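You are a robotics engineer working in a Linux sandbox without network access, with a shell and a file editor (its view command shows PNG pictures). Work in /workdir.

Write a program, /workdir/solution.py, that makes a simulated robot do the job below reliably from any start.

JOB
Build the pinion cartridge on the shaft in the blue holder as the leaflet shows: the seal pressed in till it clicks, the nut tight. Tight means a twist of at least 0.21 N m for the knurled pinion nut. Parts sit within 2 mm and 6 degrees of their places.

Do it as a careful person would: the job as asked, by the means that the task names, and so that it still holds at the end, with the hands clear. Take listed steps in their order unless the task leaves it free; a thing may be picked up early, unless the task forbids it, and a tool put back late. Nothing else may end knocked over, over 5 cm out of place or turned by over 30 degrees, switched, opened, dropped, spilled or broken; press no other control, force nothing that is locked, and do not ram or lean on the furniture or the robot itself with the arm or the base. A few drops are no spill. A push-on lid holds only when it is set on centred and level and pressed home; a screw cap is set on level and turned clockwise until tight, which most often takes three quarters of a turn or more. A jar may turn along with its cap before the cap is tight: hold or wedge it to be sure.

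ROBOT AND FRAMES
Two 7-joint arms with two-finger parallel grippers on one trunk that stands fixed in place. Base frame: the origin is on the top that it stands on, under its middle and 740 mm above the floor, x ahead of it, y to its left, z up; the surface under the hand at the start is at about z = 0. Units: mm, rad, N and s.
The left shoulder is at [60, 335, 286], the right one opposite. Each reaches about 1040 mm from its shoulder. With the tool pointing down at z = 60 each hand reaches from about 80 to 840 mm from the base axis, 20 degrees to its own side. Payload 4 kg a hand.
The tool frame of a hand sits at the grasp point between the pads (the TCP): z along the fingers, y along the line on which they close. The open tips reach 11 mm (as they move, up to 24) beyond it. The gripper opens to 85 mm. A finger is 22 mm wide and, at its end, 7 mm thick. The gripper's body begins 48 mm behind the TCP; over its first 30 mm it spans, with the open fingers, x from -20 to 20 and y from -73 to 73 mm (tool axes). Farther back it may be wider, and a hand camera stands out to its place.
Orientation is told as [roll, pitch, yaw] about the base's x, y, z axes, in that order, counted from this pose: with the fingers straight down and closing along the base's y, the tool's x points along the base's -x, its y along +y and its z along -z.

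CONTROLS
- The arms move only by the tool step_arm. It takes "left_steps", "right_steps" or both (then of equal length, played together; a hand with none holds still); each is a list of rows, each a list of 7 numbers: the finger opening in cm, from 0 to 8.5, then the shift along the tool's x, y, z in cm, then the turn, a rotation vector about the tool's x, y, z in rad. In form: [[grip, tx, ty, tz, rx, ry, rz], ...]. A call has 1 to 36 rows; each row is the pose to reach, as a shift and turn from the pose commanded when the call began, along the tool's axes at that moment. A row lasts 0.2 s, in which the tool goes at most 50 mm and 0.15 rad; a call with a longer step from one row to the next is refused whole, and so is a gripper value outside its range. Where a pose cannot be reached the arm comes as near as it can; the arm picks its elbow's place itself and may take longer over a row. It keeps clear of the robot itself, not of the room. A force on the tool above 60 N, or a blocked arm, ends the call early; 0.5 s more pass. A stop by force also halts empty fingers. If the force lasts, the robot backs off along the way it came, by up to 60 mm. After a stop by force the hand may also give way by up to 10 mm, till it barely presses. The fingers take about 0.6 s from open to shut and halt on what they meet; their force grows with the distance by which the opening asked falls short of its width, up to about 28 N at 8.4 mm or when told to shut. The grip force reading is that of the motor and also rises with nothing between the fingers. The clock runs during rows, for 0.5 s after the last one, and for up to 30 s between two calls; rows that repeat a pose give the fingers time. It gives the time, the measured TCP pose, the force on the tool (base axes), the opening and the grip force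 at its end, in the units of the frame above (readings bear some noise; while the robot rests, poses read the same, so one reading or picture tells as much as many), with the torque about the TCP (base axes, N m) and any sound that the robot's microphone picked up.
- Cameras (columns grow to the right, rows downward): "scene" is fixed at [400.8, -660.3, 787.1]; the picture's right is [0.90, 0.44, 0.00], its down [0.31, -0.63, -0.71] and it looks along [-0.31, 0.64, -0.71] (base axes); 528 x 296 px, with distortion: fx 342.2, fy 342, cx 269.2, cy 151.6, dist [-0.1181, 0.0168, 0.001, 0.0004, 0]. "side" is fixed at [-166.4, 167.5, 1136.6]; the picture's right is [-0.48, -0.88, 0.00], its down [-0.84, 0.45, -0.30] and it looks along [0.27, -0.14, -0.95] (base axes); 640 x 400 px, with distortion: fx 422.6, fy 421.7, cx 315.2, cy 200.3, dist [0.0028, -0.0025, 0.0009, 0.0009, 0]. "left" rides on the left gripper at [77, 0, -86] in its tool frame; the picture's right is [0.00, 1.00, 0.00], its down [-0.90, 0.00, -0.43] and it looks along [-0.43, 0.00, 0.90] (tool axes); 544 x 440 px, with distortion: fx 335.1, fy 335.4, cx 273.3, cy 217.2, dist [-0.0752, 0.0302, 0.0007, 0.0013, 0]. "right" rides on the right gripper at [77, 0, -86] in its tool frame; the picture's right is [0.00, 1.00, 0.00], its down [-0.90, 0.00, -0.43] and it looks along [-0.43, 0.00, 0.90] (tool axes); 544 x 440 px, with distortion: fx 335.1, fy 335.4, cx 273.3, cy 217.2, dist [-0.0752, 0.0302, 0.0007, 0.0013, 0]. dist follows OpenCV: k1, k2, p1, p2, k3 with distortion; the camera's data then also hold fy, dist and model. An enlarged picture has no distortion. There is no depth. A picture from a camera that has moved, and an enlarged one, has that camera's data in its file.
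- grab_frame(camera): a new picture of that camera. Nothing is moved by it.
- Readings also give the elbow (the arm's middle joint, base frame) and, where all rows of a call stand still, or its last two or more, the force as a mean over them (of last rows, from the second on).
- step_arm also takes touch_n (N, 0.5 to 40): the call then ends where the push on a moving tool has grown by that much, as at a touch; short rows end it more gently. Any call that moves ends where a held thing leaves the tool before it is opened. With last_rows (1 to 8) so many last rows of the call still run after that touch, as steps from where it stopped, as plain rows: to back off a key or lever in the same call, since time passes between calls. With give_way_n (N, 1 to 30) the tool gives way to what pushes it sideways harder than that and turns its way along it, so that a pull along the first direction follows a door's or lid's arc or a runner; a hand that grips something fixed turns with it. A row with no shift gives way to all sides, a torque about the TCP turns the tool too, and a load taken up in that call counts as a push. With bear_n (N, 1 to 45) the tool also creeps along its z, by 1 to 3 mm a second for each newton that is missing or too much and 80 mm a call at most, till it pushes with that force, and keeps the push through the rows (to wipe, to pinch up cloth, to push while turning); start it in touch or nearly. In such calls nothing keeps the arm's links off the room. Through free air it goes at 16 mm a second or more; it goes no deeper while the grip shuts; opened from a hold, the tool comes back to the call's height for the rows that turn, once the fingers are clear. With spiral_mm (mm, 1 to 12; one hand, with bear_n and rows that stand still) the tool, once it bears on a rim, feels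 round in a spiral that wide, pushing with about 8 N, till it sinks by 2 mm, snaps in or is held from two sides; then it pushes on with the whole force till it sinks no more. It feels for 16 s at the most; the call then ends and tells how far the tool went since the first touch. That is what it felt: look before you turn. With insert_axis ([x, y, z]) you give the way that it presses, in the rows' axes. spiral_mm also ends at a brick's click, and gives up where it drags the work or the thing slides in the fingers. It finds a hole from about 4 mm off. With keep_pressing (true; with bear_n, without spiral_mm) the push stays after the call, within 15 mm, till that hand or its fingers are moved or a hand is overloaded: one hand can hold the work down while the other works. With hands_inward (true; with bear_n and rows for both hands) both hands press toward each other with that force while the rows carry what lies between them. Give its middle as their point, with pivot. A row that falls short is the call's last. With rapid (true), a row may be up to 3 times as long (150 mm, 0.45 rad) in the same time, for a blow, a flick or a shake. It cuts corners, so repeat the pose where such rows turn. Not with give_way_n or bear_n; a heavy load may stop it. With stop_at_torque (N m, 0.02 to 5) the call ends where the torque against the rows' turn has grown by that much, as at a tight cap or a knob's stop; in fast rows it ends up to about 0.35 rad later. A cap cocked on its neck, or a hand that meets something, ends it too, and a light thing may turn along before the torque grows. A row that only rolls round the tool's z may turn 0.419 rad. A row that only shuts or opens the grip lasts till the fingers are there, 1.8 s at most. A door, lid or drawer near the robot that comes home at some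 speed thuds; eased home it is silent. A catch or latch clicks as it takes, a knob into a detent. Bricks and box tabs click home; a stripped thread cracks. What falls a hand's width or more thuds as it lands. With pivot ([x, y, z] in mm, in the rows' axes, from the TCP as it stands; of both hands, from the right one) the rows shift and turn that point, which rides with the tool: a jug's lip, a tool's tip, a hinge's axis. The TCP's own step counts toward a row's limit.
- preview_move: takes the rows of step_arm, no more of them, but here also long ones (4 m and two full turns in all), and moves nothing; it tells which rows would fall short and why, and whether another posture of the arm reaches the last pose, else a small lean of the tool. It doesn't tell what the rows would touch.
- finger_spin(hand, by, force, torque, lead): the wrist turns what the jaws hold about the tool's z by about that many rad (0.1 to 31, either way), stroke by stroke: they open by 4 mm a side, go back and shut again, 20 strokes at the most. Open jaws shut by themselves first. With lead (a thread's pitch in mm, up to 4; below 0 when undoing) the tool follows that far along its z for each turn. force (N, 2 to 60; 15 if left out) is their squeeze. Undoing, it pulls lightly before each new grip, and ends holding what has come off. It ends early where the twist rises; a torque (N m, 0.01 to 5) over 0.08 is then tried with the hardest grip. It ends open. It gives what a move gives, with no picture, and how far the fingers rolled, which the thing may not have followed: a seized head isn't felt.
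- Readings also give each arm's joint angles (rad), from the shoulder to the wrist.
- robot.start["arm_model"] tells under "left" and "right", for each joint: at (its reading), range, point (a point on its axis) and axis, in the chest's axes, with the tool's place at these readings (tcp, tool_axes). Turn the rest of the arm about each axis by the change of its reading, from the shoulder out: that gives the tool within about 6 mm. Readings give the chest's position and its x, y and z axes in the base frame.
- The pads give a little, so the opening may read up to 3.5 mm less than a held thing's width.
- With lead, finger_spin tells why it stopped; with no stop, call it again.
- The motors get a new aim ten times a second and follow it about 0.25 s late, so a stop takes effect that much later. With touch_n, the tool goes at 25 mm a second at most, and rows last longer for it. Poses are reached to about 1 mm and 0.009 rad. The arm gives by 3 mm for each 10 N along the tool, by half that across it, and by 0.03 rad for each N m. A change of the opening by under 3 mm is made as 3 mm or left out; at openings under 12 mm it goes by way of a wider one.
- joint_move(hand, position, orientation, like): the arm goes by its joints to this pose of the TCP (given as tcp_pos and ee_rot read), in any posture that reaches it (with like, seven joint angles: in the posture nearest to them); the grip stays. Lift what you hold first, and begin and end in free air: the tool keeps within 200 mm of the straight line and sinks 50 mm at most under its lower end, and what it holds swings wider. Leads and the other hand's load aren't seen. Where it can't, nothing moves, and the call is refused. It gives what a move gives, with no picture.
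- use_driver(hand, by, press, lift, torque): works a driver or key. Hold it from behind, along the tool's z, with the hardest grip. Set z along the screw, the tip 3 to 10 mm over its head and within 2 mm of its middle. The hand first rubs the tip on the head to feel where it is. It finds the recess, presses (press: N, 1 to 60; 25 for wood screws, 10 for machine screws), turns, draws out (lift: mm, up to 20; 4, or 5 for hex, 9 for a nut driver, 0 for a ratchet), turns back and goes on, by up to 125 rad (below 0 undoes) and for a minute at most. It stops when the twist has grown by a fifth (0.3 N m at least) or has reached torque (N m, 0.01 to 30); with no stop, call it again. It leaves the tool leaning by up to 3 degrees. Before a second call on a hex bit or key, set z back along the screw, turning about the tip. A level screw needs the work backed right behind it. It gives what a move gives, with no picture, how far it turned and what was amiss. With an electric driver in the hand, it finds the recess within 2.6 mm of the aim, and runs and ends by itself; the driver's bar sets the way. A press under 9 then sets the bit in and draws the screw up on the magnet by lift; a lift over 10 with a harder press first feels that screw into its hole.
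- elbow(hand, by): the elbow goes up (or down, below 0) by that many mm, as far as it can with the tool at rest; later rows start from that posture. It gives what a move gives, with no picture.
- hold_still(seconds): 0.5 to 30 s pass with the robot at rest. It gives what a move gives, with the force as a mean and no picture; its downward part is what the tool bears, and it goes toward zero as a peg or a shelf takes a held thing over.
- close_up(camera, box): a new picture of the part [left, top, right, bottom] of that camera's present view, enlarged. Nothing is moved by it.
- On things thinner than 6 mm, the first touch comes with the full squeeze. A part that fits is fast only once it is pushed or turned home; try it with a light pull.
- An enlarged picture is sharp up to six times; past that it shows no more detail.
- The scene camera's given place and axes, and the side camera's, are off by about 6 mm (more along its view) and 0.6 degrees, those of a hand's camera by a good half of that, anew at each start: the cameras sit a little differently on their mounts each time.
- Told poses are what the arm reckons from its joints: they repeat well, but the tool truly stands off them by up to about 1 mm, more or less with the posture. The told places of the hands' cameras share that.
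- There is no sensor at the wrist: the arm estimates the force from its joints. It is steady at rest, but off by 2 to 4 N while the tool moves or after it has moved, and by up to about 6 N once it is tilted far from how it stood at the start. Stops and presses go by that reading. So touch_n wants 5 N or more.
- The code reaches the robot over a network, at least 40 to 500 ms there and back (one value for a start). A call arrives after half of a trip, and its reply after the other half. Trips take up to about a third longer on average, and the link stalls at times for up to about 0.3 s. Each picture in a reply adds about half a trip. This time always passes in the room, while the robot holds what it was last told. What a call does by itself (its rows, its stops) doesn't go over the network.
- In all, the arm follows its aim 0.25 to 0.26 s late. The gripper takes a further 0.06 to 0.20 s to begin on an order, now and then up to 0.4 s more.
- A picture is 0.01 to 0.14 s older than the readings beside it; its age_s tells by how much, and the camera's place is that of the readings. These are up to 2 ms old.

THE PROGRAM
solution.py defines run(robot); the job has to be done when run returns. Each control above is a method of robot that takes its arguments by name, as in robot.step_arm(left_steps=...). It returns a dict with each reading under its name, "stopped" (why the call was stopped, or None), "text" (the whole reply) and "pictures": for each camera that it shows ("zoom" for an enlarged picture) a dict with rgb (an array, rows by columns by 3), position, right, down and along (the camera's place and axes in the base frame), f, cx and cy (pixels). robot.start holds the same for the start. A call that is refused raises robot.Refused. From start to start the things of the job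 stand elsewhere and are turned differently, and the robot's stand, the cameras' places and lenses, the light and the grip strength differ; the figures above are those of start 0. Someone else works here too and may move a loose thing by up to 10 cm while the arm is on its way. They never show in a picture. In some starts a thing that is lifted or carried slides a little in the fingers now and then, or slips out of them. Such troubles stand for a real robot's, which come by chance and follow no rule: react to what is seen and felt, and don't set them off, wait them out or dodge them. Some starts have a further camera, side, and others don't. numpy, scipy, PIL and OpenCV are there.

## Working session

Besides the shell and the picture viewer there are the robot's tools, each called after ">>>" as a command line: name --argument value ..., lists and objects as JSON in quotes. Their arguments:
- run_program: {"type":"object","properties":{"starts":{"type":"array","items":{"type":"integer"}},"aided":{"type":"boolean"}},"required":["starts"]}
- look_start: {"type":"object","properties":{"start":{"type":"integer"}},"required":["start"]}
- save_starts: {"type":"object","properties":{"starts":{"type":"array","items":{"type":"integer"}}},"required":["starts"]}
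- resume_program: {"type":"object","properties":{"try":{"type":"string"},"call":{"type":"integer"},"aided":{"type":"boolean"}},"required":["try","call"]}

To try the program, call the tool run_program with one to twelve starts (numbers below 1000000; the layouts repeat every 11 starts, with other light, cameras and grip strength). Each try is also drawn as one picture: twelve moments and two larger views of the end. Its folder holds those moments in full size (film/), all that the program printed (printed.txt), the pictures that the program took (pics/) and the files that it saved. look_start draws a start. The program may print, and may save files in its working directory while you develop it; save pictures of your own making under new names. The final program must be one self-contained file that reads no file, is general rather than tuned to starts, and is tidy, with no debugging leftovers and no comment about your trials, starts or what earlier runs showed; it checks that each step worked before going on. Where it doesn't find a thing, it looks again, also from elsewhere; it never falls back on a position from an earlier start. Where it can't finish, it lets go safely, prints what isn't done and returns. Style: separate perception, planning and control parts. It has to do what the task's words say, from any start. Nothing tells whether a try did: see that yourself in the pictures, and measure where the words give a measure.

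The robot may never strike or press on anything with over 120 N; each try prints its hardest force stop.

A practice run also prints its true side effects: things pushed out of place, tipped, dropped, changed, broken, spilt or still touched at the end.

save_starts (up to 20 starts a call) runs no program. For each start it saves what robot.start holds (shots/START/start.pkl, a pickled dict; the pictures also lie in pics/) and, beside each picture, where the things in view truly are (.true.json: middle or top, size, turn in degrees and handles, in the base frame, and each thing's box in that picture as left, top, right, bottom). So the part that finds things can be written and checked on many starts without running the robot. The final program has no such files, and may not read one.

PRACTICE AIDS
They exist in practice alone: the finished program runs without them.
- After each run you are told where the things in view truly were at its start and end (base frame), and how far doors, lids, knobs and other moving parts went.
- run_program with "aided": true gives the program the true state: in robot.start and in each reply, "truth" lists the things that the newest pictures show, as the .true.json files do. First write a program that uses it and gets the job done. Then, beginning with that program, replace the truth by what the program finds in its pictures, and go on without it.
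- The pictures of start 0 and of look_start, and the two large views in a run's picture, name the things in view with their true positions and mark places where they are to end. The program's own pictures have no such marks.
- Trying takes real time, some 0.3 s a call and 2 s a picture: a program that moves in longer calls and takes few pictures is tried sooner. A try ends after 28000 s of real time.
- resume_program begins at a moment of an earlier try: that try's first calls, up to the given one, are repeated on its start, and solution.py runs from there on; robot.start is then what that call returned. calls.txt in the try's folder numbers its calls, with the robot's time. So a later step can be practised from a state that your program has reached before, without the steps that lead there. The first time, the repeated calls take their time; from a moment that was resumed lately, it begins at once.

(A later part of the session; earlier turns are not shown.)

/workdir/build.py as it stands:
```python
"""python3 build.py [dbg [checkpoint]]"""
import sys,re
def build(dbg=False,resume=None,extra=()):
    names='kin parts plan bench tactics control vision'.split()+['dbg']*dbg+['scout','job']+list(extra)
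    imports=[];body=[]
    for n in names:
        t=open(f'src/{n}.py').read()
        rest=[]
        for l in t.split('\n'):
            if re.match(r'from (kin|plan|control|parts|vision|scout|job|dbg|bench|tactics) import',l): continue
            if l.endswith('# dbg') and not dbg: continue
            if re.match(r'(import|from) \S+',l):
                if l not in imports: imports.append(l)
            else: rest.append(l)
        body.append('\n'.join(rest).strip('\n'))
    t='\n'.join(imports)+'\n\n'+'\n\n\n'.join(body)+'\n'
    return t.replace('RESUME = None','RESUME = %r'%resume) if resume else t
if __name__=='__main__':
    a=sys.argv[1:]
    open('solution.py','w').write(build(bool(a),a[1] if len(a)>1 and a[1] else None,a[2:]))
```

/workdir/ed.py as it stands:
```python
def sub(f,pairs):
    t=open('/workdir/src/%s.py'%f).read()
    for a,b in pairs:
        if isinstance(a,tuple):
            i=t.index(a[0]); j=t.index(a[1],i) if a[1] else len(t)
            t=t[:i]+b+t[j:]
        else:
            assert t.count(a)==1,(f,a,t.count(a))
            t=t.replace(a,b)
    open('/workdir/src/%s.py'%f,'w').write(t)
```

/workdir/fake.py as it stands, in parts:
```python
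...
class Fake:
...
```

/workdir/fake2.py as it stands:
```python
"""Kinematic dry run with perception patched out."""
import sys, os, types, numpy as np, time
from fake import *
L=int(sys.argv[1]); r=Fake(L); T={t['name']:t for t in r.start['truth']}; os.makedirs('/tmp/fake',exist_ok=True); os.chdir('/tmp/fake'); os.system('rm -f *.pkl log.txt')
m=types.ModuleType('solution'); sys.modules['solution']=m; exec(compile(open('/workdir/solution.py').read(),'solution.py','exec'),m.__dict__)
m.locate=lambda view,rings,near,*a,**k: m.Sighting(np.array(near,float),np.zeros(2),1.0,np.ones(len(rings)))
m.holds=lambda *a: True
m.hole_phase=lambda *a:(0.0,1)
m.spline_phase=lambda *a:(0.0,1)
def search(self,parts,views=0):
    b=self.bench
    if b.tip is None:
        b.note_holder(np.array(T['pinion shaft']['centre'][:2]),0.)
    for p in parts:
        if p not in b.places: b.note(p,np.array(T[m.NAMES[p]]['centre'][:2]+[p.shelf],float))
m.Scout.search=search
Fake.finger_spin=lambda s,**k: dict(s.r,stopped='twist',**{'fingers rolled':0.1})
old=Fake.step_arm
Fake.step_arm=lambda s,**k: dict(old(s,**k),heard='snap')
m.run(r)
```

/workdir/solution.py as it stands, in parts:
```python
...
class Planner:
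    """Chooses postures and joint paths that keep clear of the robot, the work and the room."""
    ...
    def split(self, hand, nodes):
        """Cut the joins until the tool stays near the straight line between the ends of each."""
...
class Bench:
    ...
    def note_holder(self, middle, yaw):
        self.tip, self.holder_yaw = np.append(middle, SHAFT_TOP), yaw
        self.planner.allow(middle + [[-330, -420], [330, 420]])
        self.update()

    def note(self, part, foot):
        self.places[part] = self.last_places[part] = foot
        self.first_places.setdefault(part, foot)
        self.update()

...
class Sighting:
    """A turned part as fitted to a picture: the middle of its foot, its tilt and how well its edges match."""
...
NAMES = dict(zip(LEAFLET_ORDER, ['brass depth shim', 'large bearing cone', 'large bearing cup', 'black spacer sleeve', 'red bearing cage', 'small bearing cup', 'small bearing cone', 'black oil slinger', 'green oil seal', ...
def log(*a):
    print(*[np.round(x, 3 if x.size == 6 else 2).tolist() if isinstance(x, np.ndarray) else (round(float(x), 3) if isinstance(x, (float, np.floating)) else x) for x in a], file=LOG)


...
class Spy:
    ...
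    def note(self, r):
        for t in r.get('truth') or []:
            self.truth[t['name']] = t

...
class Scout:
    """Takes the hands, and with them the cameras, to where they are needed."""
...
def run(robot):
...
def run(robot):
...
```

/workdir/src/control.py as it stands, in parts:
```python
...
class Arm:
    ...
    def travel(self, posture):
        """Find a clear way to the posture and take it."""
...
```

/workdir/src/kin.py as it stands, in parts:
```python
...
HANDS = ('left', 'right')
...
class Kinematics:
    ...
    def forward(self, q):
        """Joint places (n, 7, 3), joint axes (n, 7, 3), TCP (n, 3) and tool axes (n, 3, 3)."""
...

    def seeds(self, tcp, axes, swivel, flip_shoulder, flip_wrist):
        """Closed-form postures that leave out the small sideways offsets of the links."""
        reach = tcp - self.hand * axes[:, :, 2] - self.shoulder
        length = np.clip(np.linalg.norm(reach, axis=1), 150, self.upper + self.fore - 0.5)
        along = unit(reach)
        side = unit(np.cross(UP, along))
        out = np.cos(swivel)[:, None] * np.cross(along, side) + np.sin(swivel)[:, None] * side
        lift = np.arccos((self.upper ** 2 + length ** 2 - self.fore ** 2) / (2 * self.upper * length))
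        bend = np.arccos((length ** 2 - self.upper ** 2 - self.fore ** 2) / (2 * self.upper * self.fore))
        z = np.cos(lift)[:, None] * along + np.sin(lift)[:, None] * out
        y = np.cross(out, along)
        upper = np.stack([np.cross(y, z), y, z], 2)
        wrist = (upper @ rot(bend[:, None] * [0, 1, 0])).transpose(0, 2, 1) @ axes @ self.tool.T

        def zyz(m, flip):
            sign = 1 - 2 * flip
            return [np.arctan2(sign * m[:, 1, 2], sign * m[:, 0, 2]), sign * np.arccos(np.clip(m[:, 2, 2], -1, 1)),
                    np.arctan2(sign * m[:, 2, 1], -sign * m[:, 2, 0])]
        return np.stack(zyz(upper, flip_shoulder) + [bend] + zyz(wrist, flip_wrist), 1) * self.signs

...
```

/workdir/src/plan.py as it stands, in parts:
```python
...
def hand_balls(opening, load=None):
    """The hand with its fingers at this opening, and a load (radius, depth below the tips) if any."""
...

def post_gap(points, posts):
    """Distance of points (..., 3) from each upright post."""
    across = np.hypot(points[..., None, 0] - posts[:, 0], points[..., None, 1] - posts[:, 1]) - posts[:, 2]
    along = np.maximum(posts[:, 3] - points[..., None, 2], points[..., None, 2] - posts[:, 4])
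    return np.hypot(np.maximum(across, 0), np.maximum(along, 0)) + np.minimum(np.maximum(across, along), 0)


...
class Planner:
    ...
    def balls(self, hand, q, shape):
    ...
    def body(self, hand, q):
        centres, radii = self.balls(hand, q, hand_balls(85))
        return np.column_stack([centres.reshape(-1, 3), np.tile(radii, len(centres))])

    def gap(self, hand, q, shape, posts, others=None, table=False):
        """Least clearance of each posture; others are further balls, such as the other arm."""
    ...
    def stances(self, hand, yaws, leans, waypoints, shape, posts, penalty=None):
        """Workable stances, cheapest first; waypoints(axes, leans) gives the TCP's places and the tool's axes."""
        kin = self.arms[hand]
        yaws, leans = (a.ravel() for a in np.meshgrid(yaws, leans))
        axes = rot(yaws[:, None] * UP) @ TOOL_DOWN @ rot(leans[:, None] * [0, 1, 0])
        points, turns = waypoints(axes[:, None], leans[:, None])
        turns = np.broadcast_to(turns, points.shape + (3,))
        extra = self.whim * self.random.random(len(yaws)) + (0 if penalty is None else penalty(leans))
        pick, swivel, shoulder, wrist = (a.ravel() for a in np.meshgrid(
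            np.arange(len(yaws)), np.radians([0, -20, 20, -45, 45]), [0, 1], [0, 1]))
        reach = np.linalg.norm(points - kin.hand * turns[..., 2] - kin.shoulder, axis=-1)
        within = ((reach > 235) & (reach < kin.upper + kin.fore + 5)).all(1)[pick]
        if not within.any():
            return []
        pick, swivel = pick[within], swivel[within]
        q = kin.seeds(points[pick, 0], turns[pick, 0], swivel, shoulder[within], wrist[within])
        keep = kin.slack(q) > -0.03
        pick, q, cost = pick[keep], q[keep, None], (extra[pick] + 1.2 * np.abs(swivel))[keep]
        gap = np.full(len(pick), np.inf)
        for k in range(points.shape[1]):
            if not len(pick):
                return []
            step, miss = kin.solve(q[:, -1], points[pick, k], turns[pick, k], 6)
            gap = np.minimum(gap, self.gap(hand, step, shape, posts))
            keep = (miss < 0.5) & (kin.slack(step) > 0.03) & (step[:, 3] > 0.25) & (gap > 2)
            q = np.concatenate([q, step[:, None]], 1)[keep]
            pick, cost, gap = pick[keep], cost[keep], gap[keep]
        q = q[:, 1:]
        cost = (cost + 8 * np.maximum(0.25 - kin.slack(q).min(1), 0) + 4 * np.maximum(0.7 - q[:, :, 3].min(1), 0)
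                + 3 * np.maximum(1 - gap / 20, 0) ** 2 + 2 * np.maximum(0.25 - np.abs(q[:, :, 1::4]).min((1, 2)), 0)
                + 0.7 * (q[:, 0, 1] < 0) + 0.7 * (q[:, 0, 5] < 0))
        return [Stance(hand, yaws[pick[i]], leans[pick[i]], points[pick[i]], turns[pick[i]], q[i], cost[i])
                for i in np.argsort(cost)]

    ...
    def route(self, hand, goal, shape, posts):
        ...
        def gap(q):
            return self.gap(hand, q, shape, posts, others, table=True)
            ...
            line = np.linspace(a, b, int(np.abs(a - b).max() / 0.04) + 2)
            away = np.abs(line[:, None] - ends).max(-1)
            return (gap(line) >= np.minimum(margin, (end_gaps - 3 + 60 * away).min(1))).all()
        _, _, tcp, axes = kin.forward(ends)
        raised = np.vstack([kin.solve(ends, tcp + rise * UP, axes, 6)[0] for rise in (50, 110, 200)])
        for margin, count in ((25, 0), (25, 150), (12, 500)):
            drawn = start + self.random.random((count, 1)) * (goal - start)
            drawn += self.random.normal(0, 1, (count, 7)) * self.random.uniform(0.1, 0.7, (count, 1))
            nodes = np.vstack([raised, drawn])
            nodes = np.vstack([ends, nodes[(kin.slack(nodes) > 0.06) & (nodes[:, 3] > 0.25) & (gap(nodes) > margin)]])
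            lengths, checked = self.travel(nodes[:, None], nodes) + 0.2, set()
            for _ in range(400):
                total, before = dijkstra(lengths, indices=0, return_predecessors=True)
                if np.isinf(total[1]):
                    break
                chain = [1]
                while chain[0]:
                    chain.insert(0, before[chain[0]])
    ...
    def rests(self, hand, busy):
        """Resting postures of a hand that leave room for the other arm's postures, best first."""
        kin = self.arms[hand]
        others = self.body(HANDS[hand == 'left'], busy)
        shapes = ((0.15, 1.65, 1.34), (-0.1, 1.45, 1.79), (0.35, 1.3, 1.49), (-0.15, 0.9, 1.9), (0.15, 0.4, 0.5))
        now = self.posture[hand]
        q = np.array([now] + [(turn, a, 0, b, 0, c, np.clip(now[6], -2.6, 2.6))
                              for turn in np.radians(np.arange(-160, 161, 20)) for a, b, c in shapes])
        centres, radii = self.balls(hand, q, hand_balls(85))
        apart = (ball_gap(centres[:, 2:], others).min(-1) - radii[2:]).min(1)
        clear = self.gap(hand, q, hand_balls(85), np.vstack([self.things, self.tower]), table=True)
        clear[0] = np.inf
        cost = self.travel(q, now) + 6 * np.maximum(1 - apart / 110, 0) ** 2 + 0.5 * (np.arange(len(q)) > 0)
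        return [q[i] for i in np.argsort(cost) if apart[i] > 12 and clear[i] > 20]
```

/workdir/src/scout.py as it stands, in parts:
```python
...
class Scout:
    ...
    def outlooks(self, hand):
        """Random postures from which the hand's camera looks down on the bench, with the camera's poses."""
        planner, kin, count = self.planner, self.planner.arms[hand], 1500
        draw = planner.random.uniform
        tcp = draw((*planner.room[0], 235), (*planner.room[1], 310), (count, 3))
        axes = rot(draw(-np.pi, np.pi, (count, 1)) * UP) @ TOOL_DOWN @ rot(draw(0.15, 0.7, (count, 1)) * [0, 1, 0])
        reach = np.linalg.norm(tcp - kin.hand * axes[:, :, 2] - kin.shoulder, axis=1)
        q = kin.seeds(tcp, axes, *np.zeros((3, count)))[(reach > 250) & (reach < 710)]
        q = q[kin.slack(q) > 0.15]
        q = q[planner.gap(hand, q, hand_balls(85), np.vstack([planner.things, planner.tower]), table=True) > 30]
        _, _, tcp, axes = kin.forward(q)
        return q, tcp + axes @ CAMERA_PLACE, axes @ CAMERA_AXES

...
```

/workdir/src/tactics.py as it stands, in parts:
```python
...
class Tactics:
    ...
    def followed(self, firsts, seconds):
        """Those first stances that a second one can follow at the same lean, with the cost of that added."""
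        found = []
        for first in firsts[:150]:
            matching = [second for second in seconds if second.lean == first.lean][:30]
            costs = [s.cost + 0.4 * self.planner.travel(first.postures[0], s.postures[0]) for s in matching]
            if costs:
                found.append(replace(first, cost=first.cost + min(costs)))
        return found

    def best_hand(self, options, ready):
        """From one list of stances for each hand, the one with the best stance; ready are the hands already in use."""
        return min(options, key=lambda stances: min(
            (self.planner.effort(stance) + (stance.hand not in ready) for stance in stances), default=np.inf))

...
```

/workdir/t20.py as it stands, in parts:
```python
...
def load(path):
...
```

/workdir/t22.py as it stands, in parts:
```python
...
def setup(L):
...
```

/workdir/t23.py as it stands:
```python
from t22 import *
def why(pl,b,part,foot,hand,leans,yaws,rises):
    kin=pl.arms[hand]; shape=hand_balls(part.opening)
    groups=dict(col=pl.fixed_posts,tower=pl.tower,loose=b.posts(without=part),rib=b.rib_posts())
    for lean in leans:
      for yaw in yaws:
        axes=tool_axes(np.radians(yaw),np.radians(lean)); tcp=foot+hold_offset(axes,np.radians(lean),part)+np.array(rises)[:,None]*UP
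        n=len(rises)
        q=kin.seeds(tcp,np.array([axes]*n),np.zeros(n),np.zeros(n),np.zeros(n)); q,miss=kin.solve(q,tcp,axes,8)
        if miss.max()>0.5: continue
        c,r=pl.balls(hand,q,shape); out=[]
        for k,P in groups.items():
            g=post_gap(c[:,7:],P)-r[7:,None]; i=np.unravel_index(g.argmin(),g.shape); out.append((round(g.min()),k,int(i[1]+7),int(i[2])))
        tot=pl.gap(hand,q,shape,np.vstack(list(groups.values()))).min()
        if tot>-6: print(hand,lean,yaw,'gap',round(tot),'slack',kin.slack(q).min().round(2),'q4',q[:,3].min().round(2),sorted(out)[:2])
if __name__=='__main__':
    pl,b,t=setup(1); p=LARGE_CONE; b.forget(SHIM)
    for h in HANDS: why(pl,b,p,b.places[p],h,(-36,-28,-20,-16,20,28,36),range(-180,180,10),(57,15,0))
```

```bash
cd /workdir && python3 build.py dbg && sed -i 's/^m.holds=/m.has_tints=lambda *a: True\nm.holds=/' fake2.py && time python3 fake2.py 0 && time python3 fake2.py 1 && grep -v '^  ' /tmp/fake/log.txt | grep -i "relay\|pick\|trouble\|DONE" | head -50
```

```text
Trying to fit the nut: no arm can get there.
Trying to fit the nut: no arm can get there.
The cartridge is built.
real	1m9.561s
user	1m7.374s
sys	0m2.299s
Traceback (most recent call last):
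  File "/workdir/fake2.py", line 21, in <module>
    m.run(r)
    ~~~~~^^^
  File "solution.py", line 1655, in run
    while steps and job.persist(*steps[0]):
                    ~~~~~~~~~~~^^^^^^^^^^^
  File "solution.py", line 1402, in persist
    step()
    ~~~~^^
  File "solution.py", line 1411, in survey
    self.scout.search(LEAFLET_ORDER)
    ~~~~~~~~~~~~~~~~~^^^^^^^^^^^^^^^
  File "/workdir/fake2.py", line 16, in search
    if p not in b.places: b.note(p,np.array(T[m.NAMES[p]]['centre'][:2]+[p.shelf],float))
                                            ~^^^^^^^^^^^^
KeyError: 'pinion washer'

real	0m0.548s
user	0m0.680s
sys	0m0.060s
```

```bash
cd /workdir && python3 fake2.py 0; grep -n "nut\|take failed\|TROUBLE" /tmp/fake/log.txt | head -30; awk '/DONE fit the washer/{f=1} f' /tmp/fake/log.txt | cut -c1-260 | head -70; cat fake.py
```

```text
Trying to fit the nut: no arm can get there.
Trying to fit the nut: no arm can get there.
The cartridge is built.
487:take failed no clear way for the left arm [1.23, 0.85, -0.0, 1.47, -0.74, 0.6, 1.43]
488:take failed no clear way for the left arm [1.18, 0.94, -0.0, 1.25, -0.66, 0.89, 1.66]
489:take failed no clear way for the left arm [1.17, 1.07, -0.0, 0.94, -0.56, 1.21, 1.85]
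490:take failed no clear way for the left arm [0.98, 0.95, -0.44, 1.35, -0.18, 0.63, 1.2]
491:take failed no clear way for the left arm [0.99, 0.91, -0.45, 1.45, -0.1, 0.49, 0.96]
492:TROUBLE fit the nut no arm can get there
493:take failed no clear way for the left arm [1.49, 0.88, 0.45, 1.48, -1.15, 0.81, 1.67]
494:take failed no clear way for the left arm [1.23, 0.85, -0.0, 1.46, 2.4, -0.6, -1.71]
495:take failed no clear way for the left arm [1.39, 0.97, 0.42, 1.26, -1.02, 1.07, 1.85]
496:take failed no clear way for the left arm [1.0, 1.05, -0.41, 1.1, -0.21, 0.96, 1.53]
497:take failed no clear way for the left arm [1.06, 1.19, -0.38, 0.74, -0.17, 1.33, 1.79]
498:TROUBLE fit the nut no arm can get there
504:   347 close_up {'camera': 'left', 'box': [199, 211, 348, 331]} sight_loose nut
509:   351 close_up {'camera': 'left', 'box': [193, 218, 353, 348]} sight_loose nut
520:   360 close_up {'camera': 'left', 'box': [197, 221, 350, 345]} sight_held nut
526:   363 close_up {'camera': 'left', 'box': [197, 221, 350, 345]} sight_held nut
532:   368 close_up {'camera': 'left', 'box': [198, 217, 349, 339]} inspect nut
534:inspect nut [0.0, 0.0, 0.0] 1.0 tip [180.0, -30.0, 132.0] 0.0 1
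536:===== DONE fit the nut ck 14 call 369 t 0.0 cpu 73
543:   375 grab_frame {'camera': 'left'} nut_truth
547:   378 grab_frame {'camera': 'left'} nut_truth
554:   384 close_up {'camera': 'left', 'box': [205, 247, 342, 358]} inspect nut
556:inspect nut [0.0, 0.0, 0.0] 1.0 tip [180.0, -30.0, 132.0] 0.0 1
558:===== DONE tighten the nut ck 15 call 385 t 0.0 cpu 76
===== DONE fit the washer ck 13 call 341 t 0.0 cpu 27
   342 step_arm left  t 0.0 [144.7, -158.5, 1123.8] [2.368, -0.802, 2.682] F [0.0, 0.0, 0.0] w 46.0 0.1 
take failed no clear way for the left arm [1.23, 0.85, -0.0, 1.47, -0.74, 0.6, 1.43]
take failed no clear way for the left arm [1.18, 0.94, -0.0, 1.25, -0.66, 0.89, 1.66]
take failed no clear way for the left arm [1.17, 1.07, -0.0, 0.94, -0.56, 1.21, 1.85]
take failed no clear way for the left arm [0.98, 0.95, -0.44, 1.35, -0.18, 0.63, 1.2]
take failed no clear way for the left arm [0.99, 0.91, -0.45, 1.45, -0.1, 0.49, 0.96]
TROUBLE fit the nut no arm can get there
take failed no clear way for the left arm [1.49, 0.88, 0.45, 1.48, -1.15, 0.81, 1.67]
take failed no clear way for the left arm [1.23, 0.85, -0.0, 1.46, 2.4, -0.6, -1.71]
take failed no clear way for the left arm [1.39, 0.97, 0.42, 1.26, -1.02, 1.07, 1.85]
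take failed no clear way for the left arm [1.0, 1.05, -0.41, 1.1, -0.21, 0.96, 1.53]
take failed no clear way for the left arm [1.06, 1.19, -0.38, 0.74, -0.17, 1.33, 1.79]
TROUBLE fit the nut no arm can get there
   343 joint_move left  t 0.0 [105.3, -146.2, 1074.5] [1.903, 0.326, -2.933] F [0.0, 0.0, 0.0] w 46.0 0.1 
   344 joint_move left  t 0.0 [65.1, -84.2, 345.7] [-0.345, 0.056, 0.176] F [0.0, 0.0, 0.0] w 46.0 0.1 
   345 joint_move left  t 0.0 [163.8, -322.0, 82.7] [0.0, 0.524, 0.873] F [0.0, 0.0, 0.0] w 46.0 0.1 
pick left 0.873 0.524 1.906 [0.77, 1.1, -0.91, 1.34, 0.53, 0.69, 0.7]
   346 hold_still right {'seconds': 0.5} t 0.0 [188.9, -27.6, 195.0] [-0.0, 0.524, 0.262] F [0.0, 0.0, 0.0] w 44.0 0.0 
   347 close_up {'camera': 'left', 'box': [199, 211, 348, 331]} sight_loose nut
loose [158.0, -329.0, 0.0] 1.0 [1.0, 1.0]
   348 step_arm left  t 0.0 [163.8, -322.0, 49.7] [0.0, 0.524, 0.873] F [0.0, 0.0, 0.0] w 46.0 0.1 
   349 step_arm left {'touch_n': 6.0} t 0.0 [163.8, -322.0, 28.7] [0.0, 0.524, 0.873] F [0.0, 0.0, 0.0] w 46.0 0.1 
   350 hold_still right {'seconds': 0.5} t 0.0 [188.9, -27.6, 195.0] [-0.0, 0.524, 0.262] F [0.0, 0.0, 0.0] w 44.0 0.0 
   351 close_up {'camera': 'left', 'box': [193, 218, 353, 348]} sight_loose nut
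loose [158.0, -329.0, 0.0] 1.0 [1.0, 1.0]
   352 step_arm left  t 0.0 [163.8, -322.0, 28.7] [0.0, 0.524, 0.873] F [0.0, 0.0, 0.0] w 14.0 0.1 
   353 step_arm left  t 0.0 [163.8, -322.0, 43.7] [0.0, 0.524, 0.873] F [0.0, 0.0, 0.0] w 14.0 0.1 
   354 step_arm left  t 0.0 [163.8, -322.0, 82.7] [0.0, 0.524, 0.873] F [0.0, 0.0, 0.0] w 14.0 0.1 
   355 joint_move right  t 0.0 [325.2, -328.8, 463.8] [0.001, -0.001, -0.541] F [0.0, 0.0, 0.0] w 44.0 0.0 
   356 joint_move left  t 0.0 [187.9, -25.5, 303.7] [-0.0, 0.524, 0.524] F [0.0, 0.0, 0.0] w 14.0 0.1 
   357 joint_move left  t 0.0 [187.9, -25.5, 193.7] [-0.0, 0.524, 0.524] F [0.0, 0.0, 0.0] w 14.0 0.1 
mount 0.524 0.342 [0.81, 0.37, 0.0, 1.96, -0.6, 1.04, 2.18]
   358 step_arm left  t 0.0 [187.9, -25.5, 169.7] [0.0, 0.524, 0.524] F [0.0, 0.0, 0.0] w 14.0 0.1 
   359 hold_still right {'seconds': 0.5} t 0.0 [325.2, -328.8, 463.8] [0.001, -0.001, -0.541] F [0.0, 0.0, 0.0] w 44.0 0.0 
   360 close_up {'camera': 'left', 'box': [197, 221, 350, 345]} sight_held nut
held [0.0, 0.0, 0.0] [0.0, 0.0] 1.0 tip [180.0, -30.0, 132.0] 1.0
miss [-0.02, 0.05, -0.0] 0.0
   361 step_arm left {'touch_n': 6.0} t 0.0 [187.9, -25.5, 156.2] [0.0, 0.524, 0.524] F [0.0, 0.0, 0.0] w 14.0 0.1 
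down 127.453 wanted 127.5 [0.0, 0.0, 0.0]
   362 hold_still right {'seconds': 0.5} t 0.0 [325.2, -328.8, 463.8] [0.001, -0.001, -0.541] F [0.0, 0.0, 0.0] w 44.0 0.0 
   363 close_up {'camera': 'left', 'box': [197, 221, 350, 345]} sight_held nut
held [0.0, 0.0, 0.0] [0.0, 0.0] 1.0 tip [180.0, -30.0, 132.0] 1.0
   364 step_arm left  t 0.0 [187.6, -35.0, 156.2] [-0.0, 0.524, -0.576] F [0.0, 0.0, 0.0] w 14.0 0.1 
   365 step_arm left  t 0.0 [187.6, -35.0, 156.2] [0.0, 0.524, -0.576] F [0.0, 0.0, 0.0] w 46.0 0.1 
   366 step_arm left  t 0.0 [187.6, -35.0, 176.2] [0.0, 0.524, -0.576] F [0.0, 0.0, 0.0] w 46.0 0.1 
   367 hold_still right {'seconds': 0.5} t 0.0 [325.2, -328.8, 463.8] [0.001, -0.001, -0.541] F [0.0, 0.0, 0.0] w 44.0 0.0 
   368 close_up {'camera': 'left', 'box': [198, 217, 349, 339]} inspect nut
on shaft [(np.float64(1.0), [0.0, 0.0, 0.0])]
inspect nut [0.0, 0.0, 0.0] 1.0 tip [180.0, -30.0, 132.0] 0.0 1
   369 step_arm left  t 0.0 [187.6, -35.0, 195.0] [0.0, 0.524, -0.576] F [0.0, 0.0, 0.0] w 46.0 0.1 
===== DONE fit the nut ck 14 call 369 t 0.0 cpu 73
   370 step_arm left  t 0.0 [187.6, -35.0, 195.0] [0.0, 0.524, -0.576] F [0.0, 0.0, 0.0] w 48.0 0.1 
   371 joint_move left  t 0.0 [180.0, -30.0, 242.4] [0.0, 0.0, 0.262] F [0.0, 0.0, 0.0] w 48.0 0.1 
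   372 joint_move left  t 0.0 [180.0, -30.0, 192.4] [0.0, 0.0, 0.262] F [0.0, 0.0, 0.0] w 48.0 0.1 
spin left 0.262 0.0 0.0 [1.25, 0.37, 0.0, 1.97, -0.0, 0.8, 1.63]
   373 step_arm left  t 0.0 [180.0, -30.0, 148.4] [-0.0, 0.0, 0.262] F [0.0, 0.0, 0.0] w 48.0 0.1 
   374 finger_spin left {'by': 7.0, 'force': 20, 'torque': 0.3, 'lead': 1.5} t 0.0 [180.0, -30.0, 148.4] [-0.0, 0.0, 0.262] F [0.0, 0.0, 0.0] w 48.0 0.1 
   375 grab_frame {'camera': 'left'} nut_truth
spun 0.1 True 0.5 [-62.0, [0.0, 16.0], -90.0]
   376 step_arm left  t 0.0 [180.0, -30.0, 148.4] [0.0, 0.0, 0.262] F [0.0, 0.0, 0.0] w 48.0 0.1 
   377 finger_spin left {'by': 7.0, 'force': 20, 'torque': 0.3, 'lead': 1.5} t 0.0 [180.0, -30.0, 148.4] [0.0, 0.0, 0.262] F [0.0, 0.0, 0.0] w 48.0 0.1 
   378 grab_frame {'camera': 'left'} nut_truth
spun 0.1 True 1.0 [-62.0, [0.0, 16.0], -90.0]
   379 step_arm left  t 0.0 [180.0, -30.0, 195.0] [0.0, 0.0, 0.262] F [0.0, 0.0, 0.0] w 48.0 0.1 
   380 step_arm left  t 0.0 [180.0, -30.0, 195.0] [0.0, 0.0, 0.262] F [0.0, 0.0, 0.0] w 85.0 0.1 
   381 joint_move left  t 0.0 [176.5, -32.0, 235.0] [-0.0, 0.524, 0.524] F [0.0, 0.0, 0.0] w 85.0 0.1 
   382 joint_move left  t 0.0 [176.5, -32.0, 185.0] [-0.0, 0.524, 0.524] F [0.0, 0.0, 0.0] w 85.0 0.1 
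   383 hold_still right {'seconds': 0.5} t 0.0 [325.2, -328.8, 463.8] [0.001, -0.001, -0.541] F [0.0, 0.0, 0.0] w 44.0 0.0 
   384 close_up {'camera': 'left', 'box': [205, 247, 342, 358]} inspect nut
"""Kinematic stand-in, only to catch errors before a real try."""
import sys, os, runpy, numpy as np
sys.path.insert(0,'/workdir/src'); sys.path.insert(0,'/workdir')
from kin import *; from ld import load
class Refused(Exception): pass
class Fake:
    Refused=Refused
    def __init__(s,n):
        d,T=load(n); T={**load((n+11)%22)[1],**T}; s.start=dict(d,truth=list(T.values())); s.r=dict(s.start,text='',stopped=None); s.r.pop('pictures')
        s.K={h:Kinematics(d['arm_model'][h],d['chest position']) for h in HANDS}
    def put(s,h,p,R,q):
        q,e=s.K[h].solve(q,p,R,8)
        if e[0]>1 or s.K[h].slack(q)[0]<0: print('FAKE: unreachable',h,p.round(),e,q.round(2))
        s.r={**s.r,h+'_tcp_pos':p.round(1).tolist(),h+'_ee_rot':to_rpy(R).round(3).tolist(),h+'_joint angles':q[0].round(3).tolist(),'stopped':None}
    def step_arm(s,**k):
        for h in HANDS:
            if h+'_steps' in k:
                p0,R0=np.array(s.r[h+'_tcp_pos']),from_rpy(s.r[h+'_ee_rot']); last=np.zeros(7)
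                assert len(k[h+'_steps'])<=36
                for row in k[h+'_steps']:
                    row=np.array(row); assert np.linalg.norm((row-last)[1:4])<=5 and np.linalg.norm((row-last)[4:])<=.42; last=row
                    s.put(h,p0+R0@row[1:4]*10,R0@rot(row[4:]),s.r[h+'_joint angles']); s.r[h+'_gripper_width']=row[0]*10
        return s.r
    def joint_move(s,hand,position,orientation,like): s.put(hand,np.array(position),from_rpy(orientation),like); return s.r
    def grab_frame(s,camera): return {'pictures':{camera:s.start['pictures'][camera]}}
    def close_up(s,camera,box): return {'pictures':{'zoom':s.start['pictures'][camera]}}
    def hold_still(s,**k): return s.r
    def finger_spin(s,**k): return s.r
if __name__=='__main__':
    r=Fake(int(sys.argv[1])); os.makedirs('/tmp/fake',exist_ok=True); os.chdir('/tmp/fake'); os.system('rm -f *.pkl log.txt')
    import types; m=types.ModuleType('solution'); sys.modules['solution']=m; exec(compile(open('/workdir/solution.py').read(),'solution.py','exec'),m.__dict__)
    if len(sys.argv)>2: m.locate=lambda view,rings,near,*a,**k: m.Sighting(np.array(near,float),np.zeros(2),1.0,np.ones(len(rings)))
    m.run(r); print('ok')
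```

```bash
cd /workdir && cat > fake3.py <<'E'
"""Kinematic dry run of a layout with perception patched out; dumps the planner where no route is found."""
import sys, os, types, numpy as np, time, pickle, json, glob
from fake import *
L=int(sys.argv[1]); seed=int(sys.argv[2]) if len(sys.argv)>2 else 0
r=Fake(L); T={t['name']:t for t in r.start['truth']}
for s in (L,L+11,L+22):
    for f in glob.glob(f'shots/{s}/pics/*.true.json'):
        for t in json.load(open(f))['things']: T.setdefault(t['name'],t)
for f in glob.glob('runs/*/ck_1.pk'):
    if int(f.split('start')[1].split('/')[0])%11==L:
        ck=pickle.load(open(f,'rb')); T.setdefault('pinion shaft',dict(centre=list(ck['tip']))); CK=ck['first']; break
else: CK={}
d=f'/tmp/fake{L}_{seed}'; os.makedirs(d,exist_ok=True); os.chdir(d); os.system('rm -f *.pkl *.pk log.txt')
m=types.ModuleType('solution'); sys.modules['solution']=m; exec(compile(open('/workdir/solution.py').read(),'solution.py','exec'),m.__dict__)
m.locate=lambda view,rings,near,*a,**k: m.Sighting(np.array(near,float),np.zeros(2),1.0,np.ones(len(rings)))
m.has_tints=lambda *a: True
m.holds=lambda *a: True
m.nut_truth=lambda *a: ''
rs=np.random.default_rng(seed)
m.hole_phase=lambda *a:(0.0,1)
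m.spline_phase=lambda *a:(0.0,1)
def search(self,parts,views=0):
    b=self.bench
    if b.tip is None:
        self.planner.random=np.random.default_rng(seed)
        b.note_holder(np.array(T['pinion shaft']['centre'][:2] if 'pinion shaft' in T else (170.,30.)),0.)
    for p in parts:
        if p not in b.places: b.note(p,np.array(T[m.NAMES[p]]['centre'][:2]+[p.shelf],float) if m.NAMES[p] in T else CK[p.name])
m.Scout.search=search
route=m.Planner.route; cnt=[0,0,0.]
def spied(self,hand,goal,shape,posts):
    t=time.time(); legs=route(self,hand,goal,shape,posts); cnt[0]+=1; cnt[2]+=time.time()-t
    if legs is None:
        cnt[1]+=1; pickle.dump((self.posture,self.room,self.strip,self.floor,hand,goal,shape,posts),open(f'fail{cnt[1]}.pk','wb'))
    return legs
m.Planner.route=spied
Fake.finger_spin=lambda s,**k: dict(s.r,stopped='twist',**{'fingers rolled':0.1})
old=Fake.step_arm
Fake.step_arm=lambda s,**k: dict(old(s,**k),heard='snap')
jm=Fake.joint_move; trav=[0,0.,0.]
def joint_move(s,hand,position,orientation,like):
    trav[0]+=1; trav[1]+=np.abs(np.array(like)-s.r[hand+'_joint angles']).max(); trav[2]=max(trav[2],position[2]); return jm(s,hand,position,orientation,like)
Fake.joint_move=joint_move
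m.run(r); print('L',L,'routes',cnt[0],'failed',cnt[1],'cpu',round(cnt[2]),'joint moves',trav[0],'rad',round(trav[1]),'top',round(trav[2]))
E
nproc; for L in 0 1 2 3 4 5 6 7 8 9 10; do echo $L; done | OMP_NUM_THREADS=1 OPENBLAS_NUM_THREADS=1 xargs -P 4 -I{} sh -c 'python3 fake3.py {} 2>&1 | tail -5'
```

```text
2
The cartridge is built.
L 2 routes 37 failed 0 cpu 1 joint moves 58 rad 33 top 659
The cartridge is built.
L 3 routes 33 failed 0 cpu 1 joint moves 51 rad 27 top 464
Trying to fit the large bearing cone: no arm can get there.
Trying to fit the large bearing cone: no arm can get there.
The cartridge is built.
L 1 routes 49 failed 4 cpu 15 joint moves 74 rad 52 top 659
The cartridge is built.
L 4 routes 36 failed 0 cpu 4 joint moves 64 rad 42 top 1124
The cartridge is built.
L 5 routes 36 failed 0 cpu 1 joint moves 55 rad 27 top 659
The cartridge is built.
L 6 routes 32 failed 0 cpu 1 joint moves 53 rad 33 top 659
Trying to fit the nut: no arm can get there.
Trying to fit the nut: no arm can get there.
The cartridge is built.
L 0 routes 57 failed 21 cpu 96 joint moves 65 rad 41 top 1124
The cartridge is built.
L 7 routes 39 failed 0 cpu 2 joint moves 65 rad 46 top 659
The cartridge is built.
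L 8 routes 33 failed 0 cpu 1 joint moves 51 rad 23 top 464
The cartridge is built.
L 9 routes 34 failed 0 cpu 1 joint moves 56 rad 35 top 1124
The cartridge is built.
L 10 routes 38 failed 0 cpu 1 joint moves 63 rad 41 top 1124
```

```bash
cd /workdir && cat > t24.py <<'E'
from t22 import *
L=int(sys.argv[1]); pl,b,t=setup(L)
for k in sys.argv[2:]:
    pl.posture,pl.room,pl.strip,pl.floor,hand,goal,shape,posts=pickle.load(open(f'/tmp/fake{L}_0/fail{k}.pk','rb'))
    idle=HANDS[hand=='left']; others=pl.body(idle,pl.posture[idle])
    print(k,hand,pl.posture[hand].round(2),goal.round(2),'idle',pl.posture[idle].round(2),pl.arms[idle].forward(pl.posture[idle])[2].round())
    line=np.linspace(pl.posture[hand],goal,15)
    print(' all',pl.gap(hand,line,shape,posts,others,True).round())
    print(' no other',pl.gap(hand,line,shape,posts,None,True).round())
    print(' tcp',pl.arms[hand].forward(line)[2].round()[::2].tolist(), pl.room)
E
python3 t24.py 0 1 2 3 4; python3 t24.py 1 1 2 3 4; grep -v '^  ' /tmp/fake1_0/log.txt | head -40
```

```text
1 right [ 0.89  0.48  0.    1.76 -0.31  1.35  2.66] [1.75 0.15 0.   0.4  0.   0.5  2.6 ] idle [ 1.4   0.15  0.    0.4   0.    0.5  -2.55] [[ 144. -159. 1124.]]
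 all [ 44.  61.  61.  61.  62.  62.  51.  19. -13. -50. -73. -53. -25.   1.
  27.]
 no other [44. 61. 61. 61. 62. 62. 62. 62. 63. 63. 54. 40. 40. 53. 60.]
 tcp [[189.0, -27.0, 195.0], [230.0, 84.0, 237.0], [241.0, 197.0, 325.0], [215.0, 291.0, 455.0], [160.0, 346.0, 616.0], [88.0, 344.0, 792.0], [19.0, 280.0, 968.0], [-27.0, 158.0, 1124.0]] [[-150.         -450.        ]
 [ 510.          591.67071781]]
2 left [ 1.4   0.15  0.    0.4   0.    0.5  -2.55] [ 1.23  0.85 -0.    1.47 -0.74  0.6   1.43] idle [ 0.89  0.48  0.    1.76 -0.31  1.35  2.66] [[189. -27. 195.]]
 all [126. 108.  99.  81.  42.   6. -24. -66. -92. -71. -39. -19.  -8.   7.
  12.]
 no other [126. 108.  99.  81.  42.   6. -19. -35. -39. -33. -17.   8.  24.  20.
  19.]
 tcp [[144.0, -159.0, 1124.0], [166.0, -290.0, 990.0], [185.0, -385.0, 835.0], [199.0, -441.0, 669.0], [205.0, -459.0, 502.0], [201.0, -441.0, 344.0], [187.0, -393.0, 202.0], [163.0, -321.0, 83.0]] [[-150.         -450.        ]
 [ 510.          591.67071781]]
3 right [ 0.89  0.48  0.    1.76 -0.31  1.35  2.66] [1.75 0.15 0.   0.4  0.   0.5  2.6 ] idle [ 1.4   0.15  0.    0.4   0.    0.5  -2.55] [[ 144. -159. 1124.]]
 all [ 44.  61.  61.  61.  62.  62.  51.  19. -13. -50. -73. -53. -25.   1.
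  27.]
 no other [44. 61. 61. 61. 62. 62. 62. 62. 63. 63. 54. 40. 40. 53. 60.]
 tcp [[189.0, -27.0, 195.0], [230.0, 84.0, 237.0], [241.0, 197.0, 325.0], [215.0, 291.0, 455.0], [160.0, 346.0, 616.0], [88.0, 344.0, 792.0], [19.0, 280.0, 968.0], [-27.0, 158.0, 1124.0]] [[-150.         -450.        ]
 [ 510.          591.67071781]]
4 left [ 1.4   0.15  0.    0.4   0.    0.5  -2.55] [ 1.18  0.94 -0.    1.25 -0.66  0.89  1.66] idle [ 0.89  0.48  0.    1.76 -0.31  1.35  2.66] [[189. -27. 195.]]
 all [126. 109. 101.  79.  38.   3. -22. -55. -72. -75. -57. -35. -24. -11.
  -6.]
 no other [126. 109. 101.  79.  38.   3. -22. -35. -37. -28.  -9.   3.  22.  29.
  17.]
 tcp [[144.0, -159.0, 1124.0], [172.0, -293.0, 986.0], [196.0, -388.0, 826.0], [213.0, -442.0, 656.0], [219.0, -457.0, 488.0], [213.0, -437.0, 331.0], [195.0, -390.0, 194.0], [165.0, -323.0, 83.0]] [[-150.         -450.        ]
 [ 510.          591.67071781]]
1 left [ 1.34  1.01  0.    0.96 -0.14  1.35  2.54] [-1.83 -1.22  2.33  0.25  0.81  1.52 -0.19] idle [-0.   -0.15  0.    0.9  -0.    1.9  -2.55] [[ 357. -329.  659.]]
 all [  17.    2.  -58. -155. -133. -217. -351. -364. -251. -355. -430. -375.
 -207.  -58.   24.]
 no other [  17.    2.  -58. -155. -133. -217. -351. -364. -251. -355. -430. -375.
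 -207.   26.   24.]
 tcp [[155.0, -254.0, 84.0], [580.0, -60.0, 326.0], [655.0, 412.0, 602.0], [270.0, 763.0, 799.0], [-279.0, 663.0, 836.0], [-542.0, 173.0, 700.0], [-322.0, -310.0, 453.0], [180.0, -431.0, 192.0]] [[-150.         -850.        ]
 [ 557.63936736  450.        ]]
2 left [ 1.34  1.01  0.    0.96 -0.14  1.35  2.54] [-1.83 -1.22  2.33  0.25 -2.34 -1.52  2.95] idle [-0.   -0.15  0.    0.9  -0.    1.9  -2.55] [[ 357. -329.  659.]]
 all [  17.   22.  -81. -245. -264. -122. -238. -248. -194. -395. -439. -340.
 -144.  -58.   24.]
 no other [  17.   22.  -81. -245. -264. -122. -238. -248. -194. -395. -439. -340.
 -144.   64.   24.]
 tcp [[155.0, -254.0, 84.0], [604.0, -230.0, 385.0], [787.0, 228.0, 832.0], [356.0, 653.0, 1173.0], [-308.0, 512.0, 1202.0], [-552.0, -49.0, 927.0], [-258.0, -456.0, 528.0], [180.0, -431.0, 192.0]] [[-150.         -850.        ]
 [ 557.63936736  450.        ]]
3 left [ 1.32  0.99  0.    1.01 -0.17  1.31  2.4 ] [-1.83 -1.22  2.33  0.25  0.81  1.52 -0.19] idle [-0.   -0.15  0.    0.9  -0.    1.9  -2.55] [[ 357. -329.  659.]]
 all [  12.    1.  -58. -158. -135. -223. -356. -368. -255. -359. -433. -378.
 -209.  -57.   24.]
 no other [  12.    1.  -58. -158. -135. -223. -356. -368. -255. -359. -433. -378.
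 -209.   25.   24.]
 tcp [[154.0, -255.0, 84.0], [582.0, -58.0, 324.0], [656.0, 417.0, 599.0], [269.0, 769.0, 796.0], [-283.0, 667.0, 833.0], [-546.0, 174.0, 697.0], [-324.0, -310.0, 450.0], [180.0, -431.0, 192.0]] [[-150.         -850.        ]
 [ 557.63936736  450.        ]]
4 left [ 1.32  0.99  0.    1.01 -0.17  1.31  2.4 ] [-1.83 -1.22  2.33  0.25 -2.34 -1.52  2.95] idle [-0.   -0.15  0.    0.9  -0.    1.9  -2.55] [[ 357. -329.  659.]]
 all [  12.   20.  -88. -250. -263. -113. -252. -257. -209. -405. -445. -342.
 -145.  -57.   24.]
 no other [  12.   20.  -88. -250. -263. -113. -252. -257. -209. -405. -445. -342.
 -145.   64.   24.]
 tcp [[154.0, -255.0, 84.0], [611.0, -224.0, 389.0], [786.0, 246.0, 835.0], [341.0, 667.0, 1170.0], [-322.0, 515.0, 1191.0], [-557.0, -50.0, 915.0], [-259.0, -455.0, 522.0], [180.0, -431.0, 192.0]] [[-150.         -850.        ]
 [ 557.63936736  450.        ]]
===== DONE find the holder and the parts ck 1 call 0 t 0.0 cpu 1
calib [180.0, -430.0, 132.0] 1.0
calib [180.0, -430.0, 132.0] 1.0
calib [180.0, -430.0, 132.0] 1.0
calib [180.0, -430.0, 132.0] 1.0
calib [180.0, -430.0, 132.0] 1.0
calib [180.0, -430.0, 132.0] 1.0
calibrated left 6 [0.0, 0.0, 0.0, 0.0, 0.0, 0.0] [180.0, -430.0, 132.0] 6
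pick left 0.274 0.524 2.481 [1.25, 0.65, 0.0, 1.95, -0.82, 0.75, 2.29]
loose [33.0, -110.0, 15.0] 1.0 [1.0, 1.0]
loose [33.0, -110.0, 15.0] 1.0 [1.0, 1.0]
mount 1.047 0.784 [1.25, 0.96, -0.0, 0.85, -0.45, 1.01, 1.02]
held [0.0, 0.0, 0.0] [0.0, 0.0] 1.0 tip [180.0, -430.0, 132.0] 1.0
miss [-0.01, -0.0, -0.0] 0.0
wound 67.525 [0.0, 0.0, 0.0]
down 45.525 wanted 45.5 [0.0, 0.0, 0.0]
held [0.0, 0.0, 0.0] [0.0, 0.0] 1.0 tip [180.0, -430.0, 132.0] 1.0
on shaft [(np.float64(1.0), [0.0, 0.0, 0.0])]
inspect brass shim [0.0, 0.0, 0.0] 1.0 tip [180.0, -430.0, 132.0] 0.0 1
===== DONE fit the brass shim ck 2 call 48 t 0.0 cpu 3
RELAY [155.0, -255.0, 0.0]
pick left 0.698 0.524 8.678 [1.22, 0.97, -0.0, 1.17, -0.64, 0.91, 1.6]
loose [146.0, -348.0, 0.0] 1.0 [1.0, 1.0, 1.0]
loose [146.0, -348.0, 0.0] 1.0 [1.0, 1.0, 1.0]
pick left -0.698 0.227 9.054 [1.34, 1.01, 0.0, 0.96, -0.14, 1.35, 2.54]
loose [155.0, -255.0, 0.0] 1.0 [1.0, 1.0, 1.0]
loose [155.0, -255.0, 0.0] 1.0 [1.0, 1.0, 1.0]
take failed no clear way for the left arm [-1.83, -1.22, 2.33, 0.25, 0.81, 1.52, -0.19]
take failed no clear way for the left arm [-1.83, -1.22, 2.33, 0.25, -2.34, -1.52, 2.95]
TROUBLE fit the large bearing cone no arm can get there
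pick left -0.524 0.227 9.773 [1.32, 0.99, 0.0, 1.01, -0.17, 1.31, 2.4]
loose [155.0, -255.0, 0.0] 1.0 [1.0, 1.0, 1.0]
loose [155.0, -255.0, 0.0] 1.0 [1.0, 1.0, 1.0]
take failed no clear way for the left arm [-1.83, -1.22, 2.33, 0.25, 0.81, 1.52, -0.19]
take failed no clear way for the left arm [-1.83, -1.22, 2.33, 0.25, -2.34, -1.52, 2.95]
TROUBLE fit the large bearing cone no arm can get there
pick left -0.349 0.349 5.948 [1.26, 1.04, 0.0, 0.94, -0.28, 1.39, 2.31]
loose [155.0, -255.0, 0.0] 1.0 [1.0, 1.0, 1.0]
loose [155.0, -255.0, -0.0] 1.0 [1.0, 1.0, 1.0]
mount 1.571 3.567 [1.39, 0.99, -0.0, 0.69, -0.07, 1.12, 0.2]
```

```bash
cd /workdir && python3 - <<'E'
from ed import sub
sub('kin',[("""    def seeds(self, tcp, axes, swivel, flip_shoulder, flip_wrist):""","""    def seeds(self, tcp, axes, swivel, flip_wrist):"""),
("zyz(upper, flip_shoulder)","zyz(upper, 0)")])
sub('plan',[("""        pick, swivel, shoulder, wrist = (a.ravel() for a in np.meshgrid(
            np.arange(len(yaws)), np.radians([0, -20, 20, -45, 45]), [0, 1], [0, 1]))""","""        pick, swivel, wrist = (a.ravel() for a in np.meshgrid(
            np.arange(len(yaws)), np.radians([0, -20, 20, -45, 45]), [0, 1]))"""),
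("swivel, shoulder[within], wrist[within])","swivel, wrist[within])"),
("+ 0.7 * (q[:, 0, 1] < 0) + 0.7 * (q[:, 0, 5] < 0))","+ 0.7 * (q[:, 0, 5] < 0))"),
("""def post_gap(points, posts):""","""def parked(roll):
    \"\"\"Postures with the hand well above the bench, facing all ways.\"\"\"
    shapes = ((0.15, 1.65, 1.34), (-0.1, 1.45, 1.79), (0.35, 1.3, 1.49), (-0.15, 0.9, 1.9), (0.15, 0.4, 0.5))
    return np.array([(turn, a, 0, b, 0, c, np.clip(roll, -2.6, 2.6))
                     for turn in np.radians(np.arange(-160, 161, 20)) for a, b, c in shapes])


def post_gap(points, posts):"""),
("""            nodes = np.vstack([raised, drawn])
""","""            nodes = np.vstack([raised, drawn, parked(ends[:, 6].mean())[:count]])
"""),
(("        kin = self.arms[hand]\n        others = self.body(HANDS[hand == 'left'], busy)","        centres, radii = self.balls(hand, q, hand_balls(85))\n        apart"),
"""        others = self.body(HANDS[hand == 'left'], busy)
        now = self.posture[hand]
        q = np.vstack([now, parked(now[6])])
"""),
("""        cost = self.travel(q, now) + 6 * np.maximum(1 - apart / 110, 0) ** 2 + 0.5 * (np.arange(len(q)) > 0)
""","""        inward = np.maximum(1 - centres[:, -1, 1] / self.arms[hand].shoulder[1], 0)
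        cost = self.travel(q, now) + 6 * np.maximum(1 - apart / 110, 0) ** 2
        cost[1:] += 0.5 + inward[1:] + (centres[1:, -1, 2] > 800)
"""),
])
sub('scout',[("*np.zeros((3, count))","*np.zeros((2, count))")])
sub('tactics',[(("        found = []\n        for first in firsts[:150]:","    def best_hand"),
"""        found = []
        for lean in {second.lean for second in seconds}:
            matching = [second for second in seconds if second.lean == lean][:30]
            for first in [first for first in firsts if first.lean == lean][:40]:
                found.append(replace(first, cost=first.cost + min(
                    second.cost + 0.4 * self.planner.travel(first.postures[0], second.postures[0]) for second in matching)))
        return found

""")])
E
sed -i 's/np.zeros(n),np.zeros(n),np.zeros(n)/np.zeros(n),np.zeros(n)/' t23.py
python3 build.py dbg; for L in 0 1 2 3 4 5 6 7 8 9 10; do echo $L; done | OMP_NUM_THREADS=1 OPENBLAS_NUM_THREADS=1 xargs -P 2 -I{} sh -c 'python3 fake3.py {} 2>&1 | tail -5'; grep -v '^  ' /tmp/fake1_0/log.txt | grep "pick\|mount\|RELAY" | head
```

```text
The cartridge is built.
L 1 routes 41 failed 0 cpu 2 joint moves 71 rad 53 top 659
The cartridge is built.
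L 0 routes 35 failed 0 cpu 1 joint moves 63 rad 40 top 659
The cartridge is built.
L 2 routes 35 failed 0 cpu 1 joint moves 58 rad 35 top 464
The cartridge is built.
L 3 routes 34 failed 0 cpu 1 joint moves 55 rad 29 top 464
The cartridge is built.
L 4 routes 36 failed 0 cpu 1 joint moves 66 rad 43 top 659
The cartridge is built.
L 5 routes 36 failed 0 cpu 1 joint moves 57 rad 28 top 659
The cartridge is built.
L 6 routes 31 failed 0 cpu 1 joint moves 52 rad 33 top 350
The cartridge is built.
L 7 routes 38 failed 0 cpu 1 joint moves 62 rad 46 top 659
The cartridge is built.
L 8 routes 33 failed 0 cpu 0 joint moves 51 rad 24 top 464
The cartridge is built.
L 9 routes 33 failed 0 cpu 1 joint moves 55 rad 35 top 464
The cartridge is built.
L 10 routes 37 failed 0 cpu 0 joint moves 60 rad 42 top 659
pick left 0.274 0.524 2.481 [1.25, 0.65, 0.0, 1.95, -0.82, 0.75, 2.29]
mount 1.047 0.784 [1.25, 0.96, -0.0, 0.85, -0.45, 1.01, 1.02]
RELAY [155.0, -255.0, 0.0]
pick left 0.698 0.524 8.678 [1.22, 0.97, -0.0, 1.17, -0.64, 0.91, 1.6]
pick left 0.0 0.349 5.504 [1.24, 0.96, 0.0, 1.12, -0.35, 1.2, 2.06]
mount 1.571 3.214 [1.39, 0.99, -0.0, 0.69, -0.07, 1.12, 0.2]
pick left 0.698 0.524 0.728 [0.94, 0.79, -0.0, 1.63, -0.74, 0.83, 2.04]
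mount 1.047 0.436 [1.25, 0.96, -0.0, 0.83, -0.45, 1.03, 1.01]
pick left 0.175 0.524 1.185 [0.86, 0.78, 0.0, 1.59, -0.5, 1.1, 2.41]
mount 1.047 0.846 [1.25, 0.95, -0.0, 0.83, -0.45, 1.04, 1.01]
```

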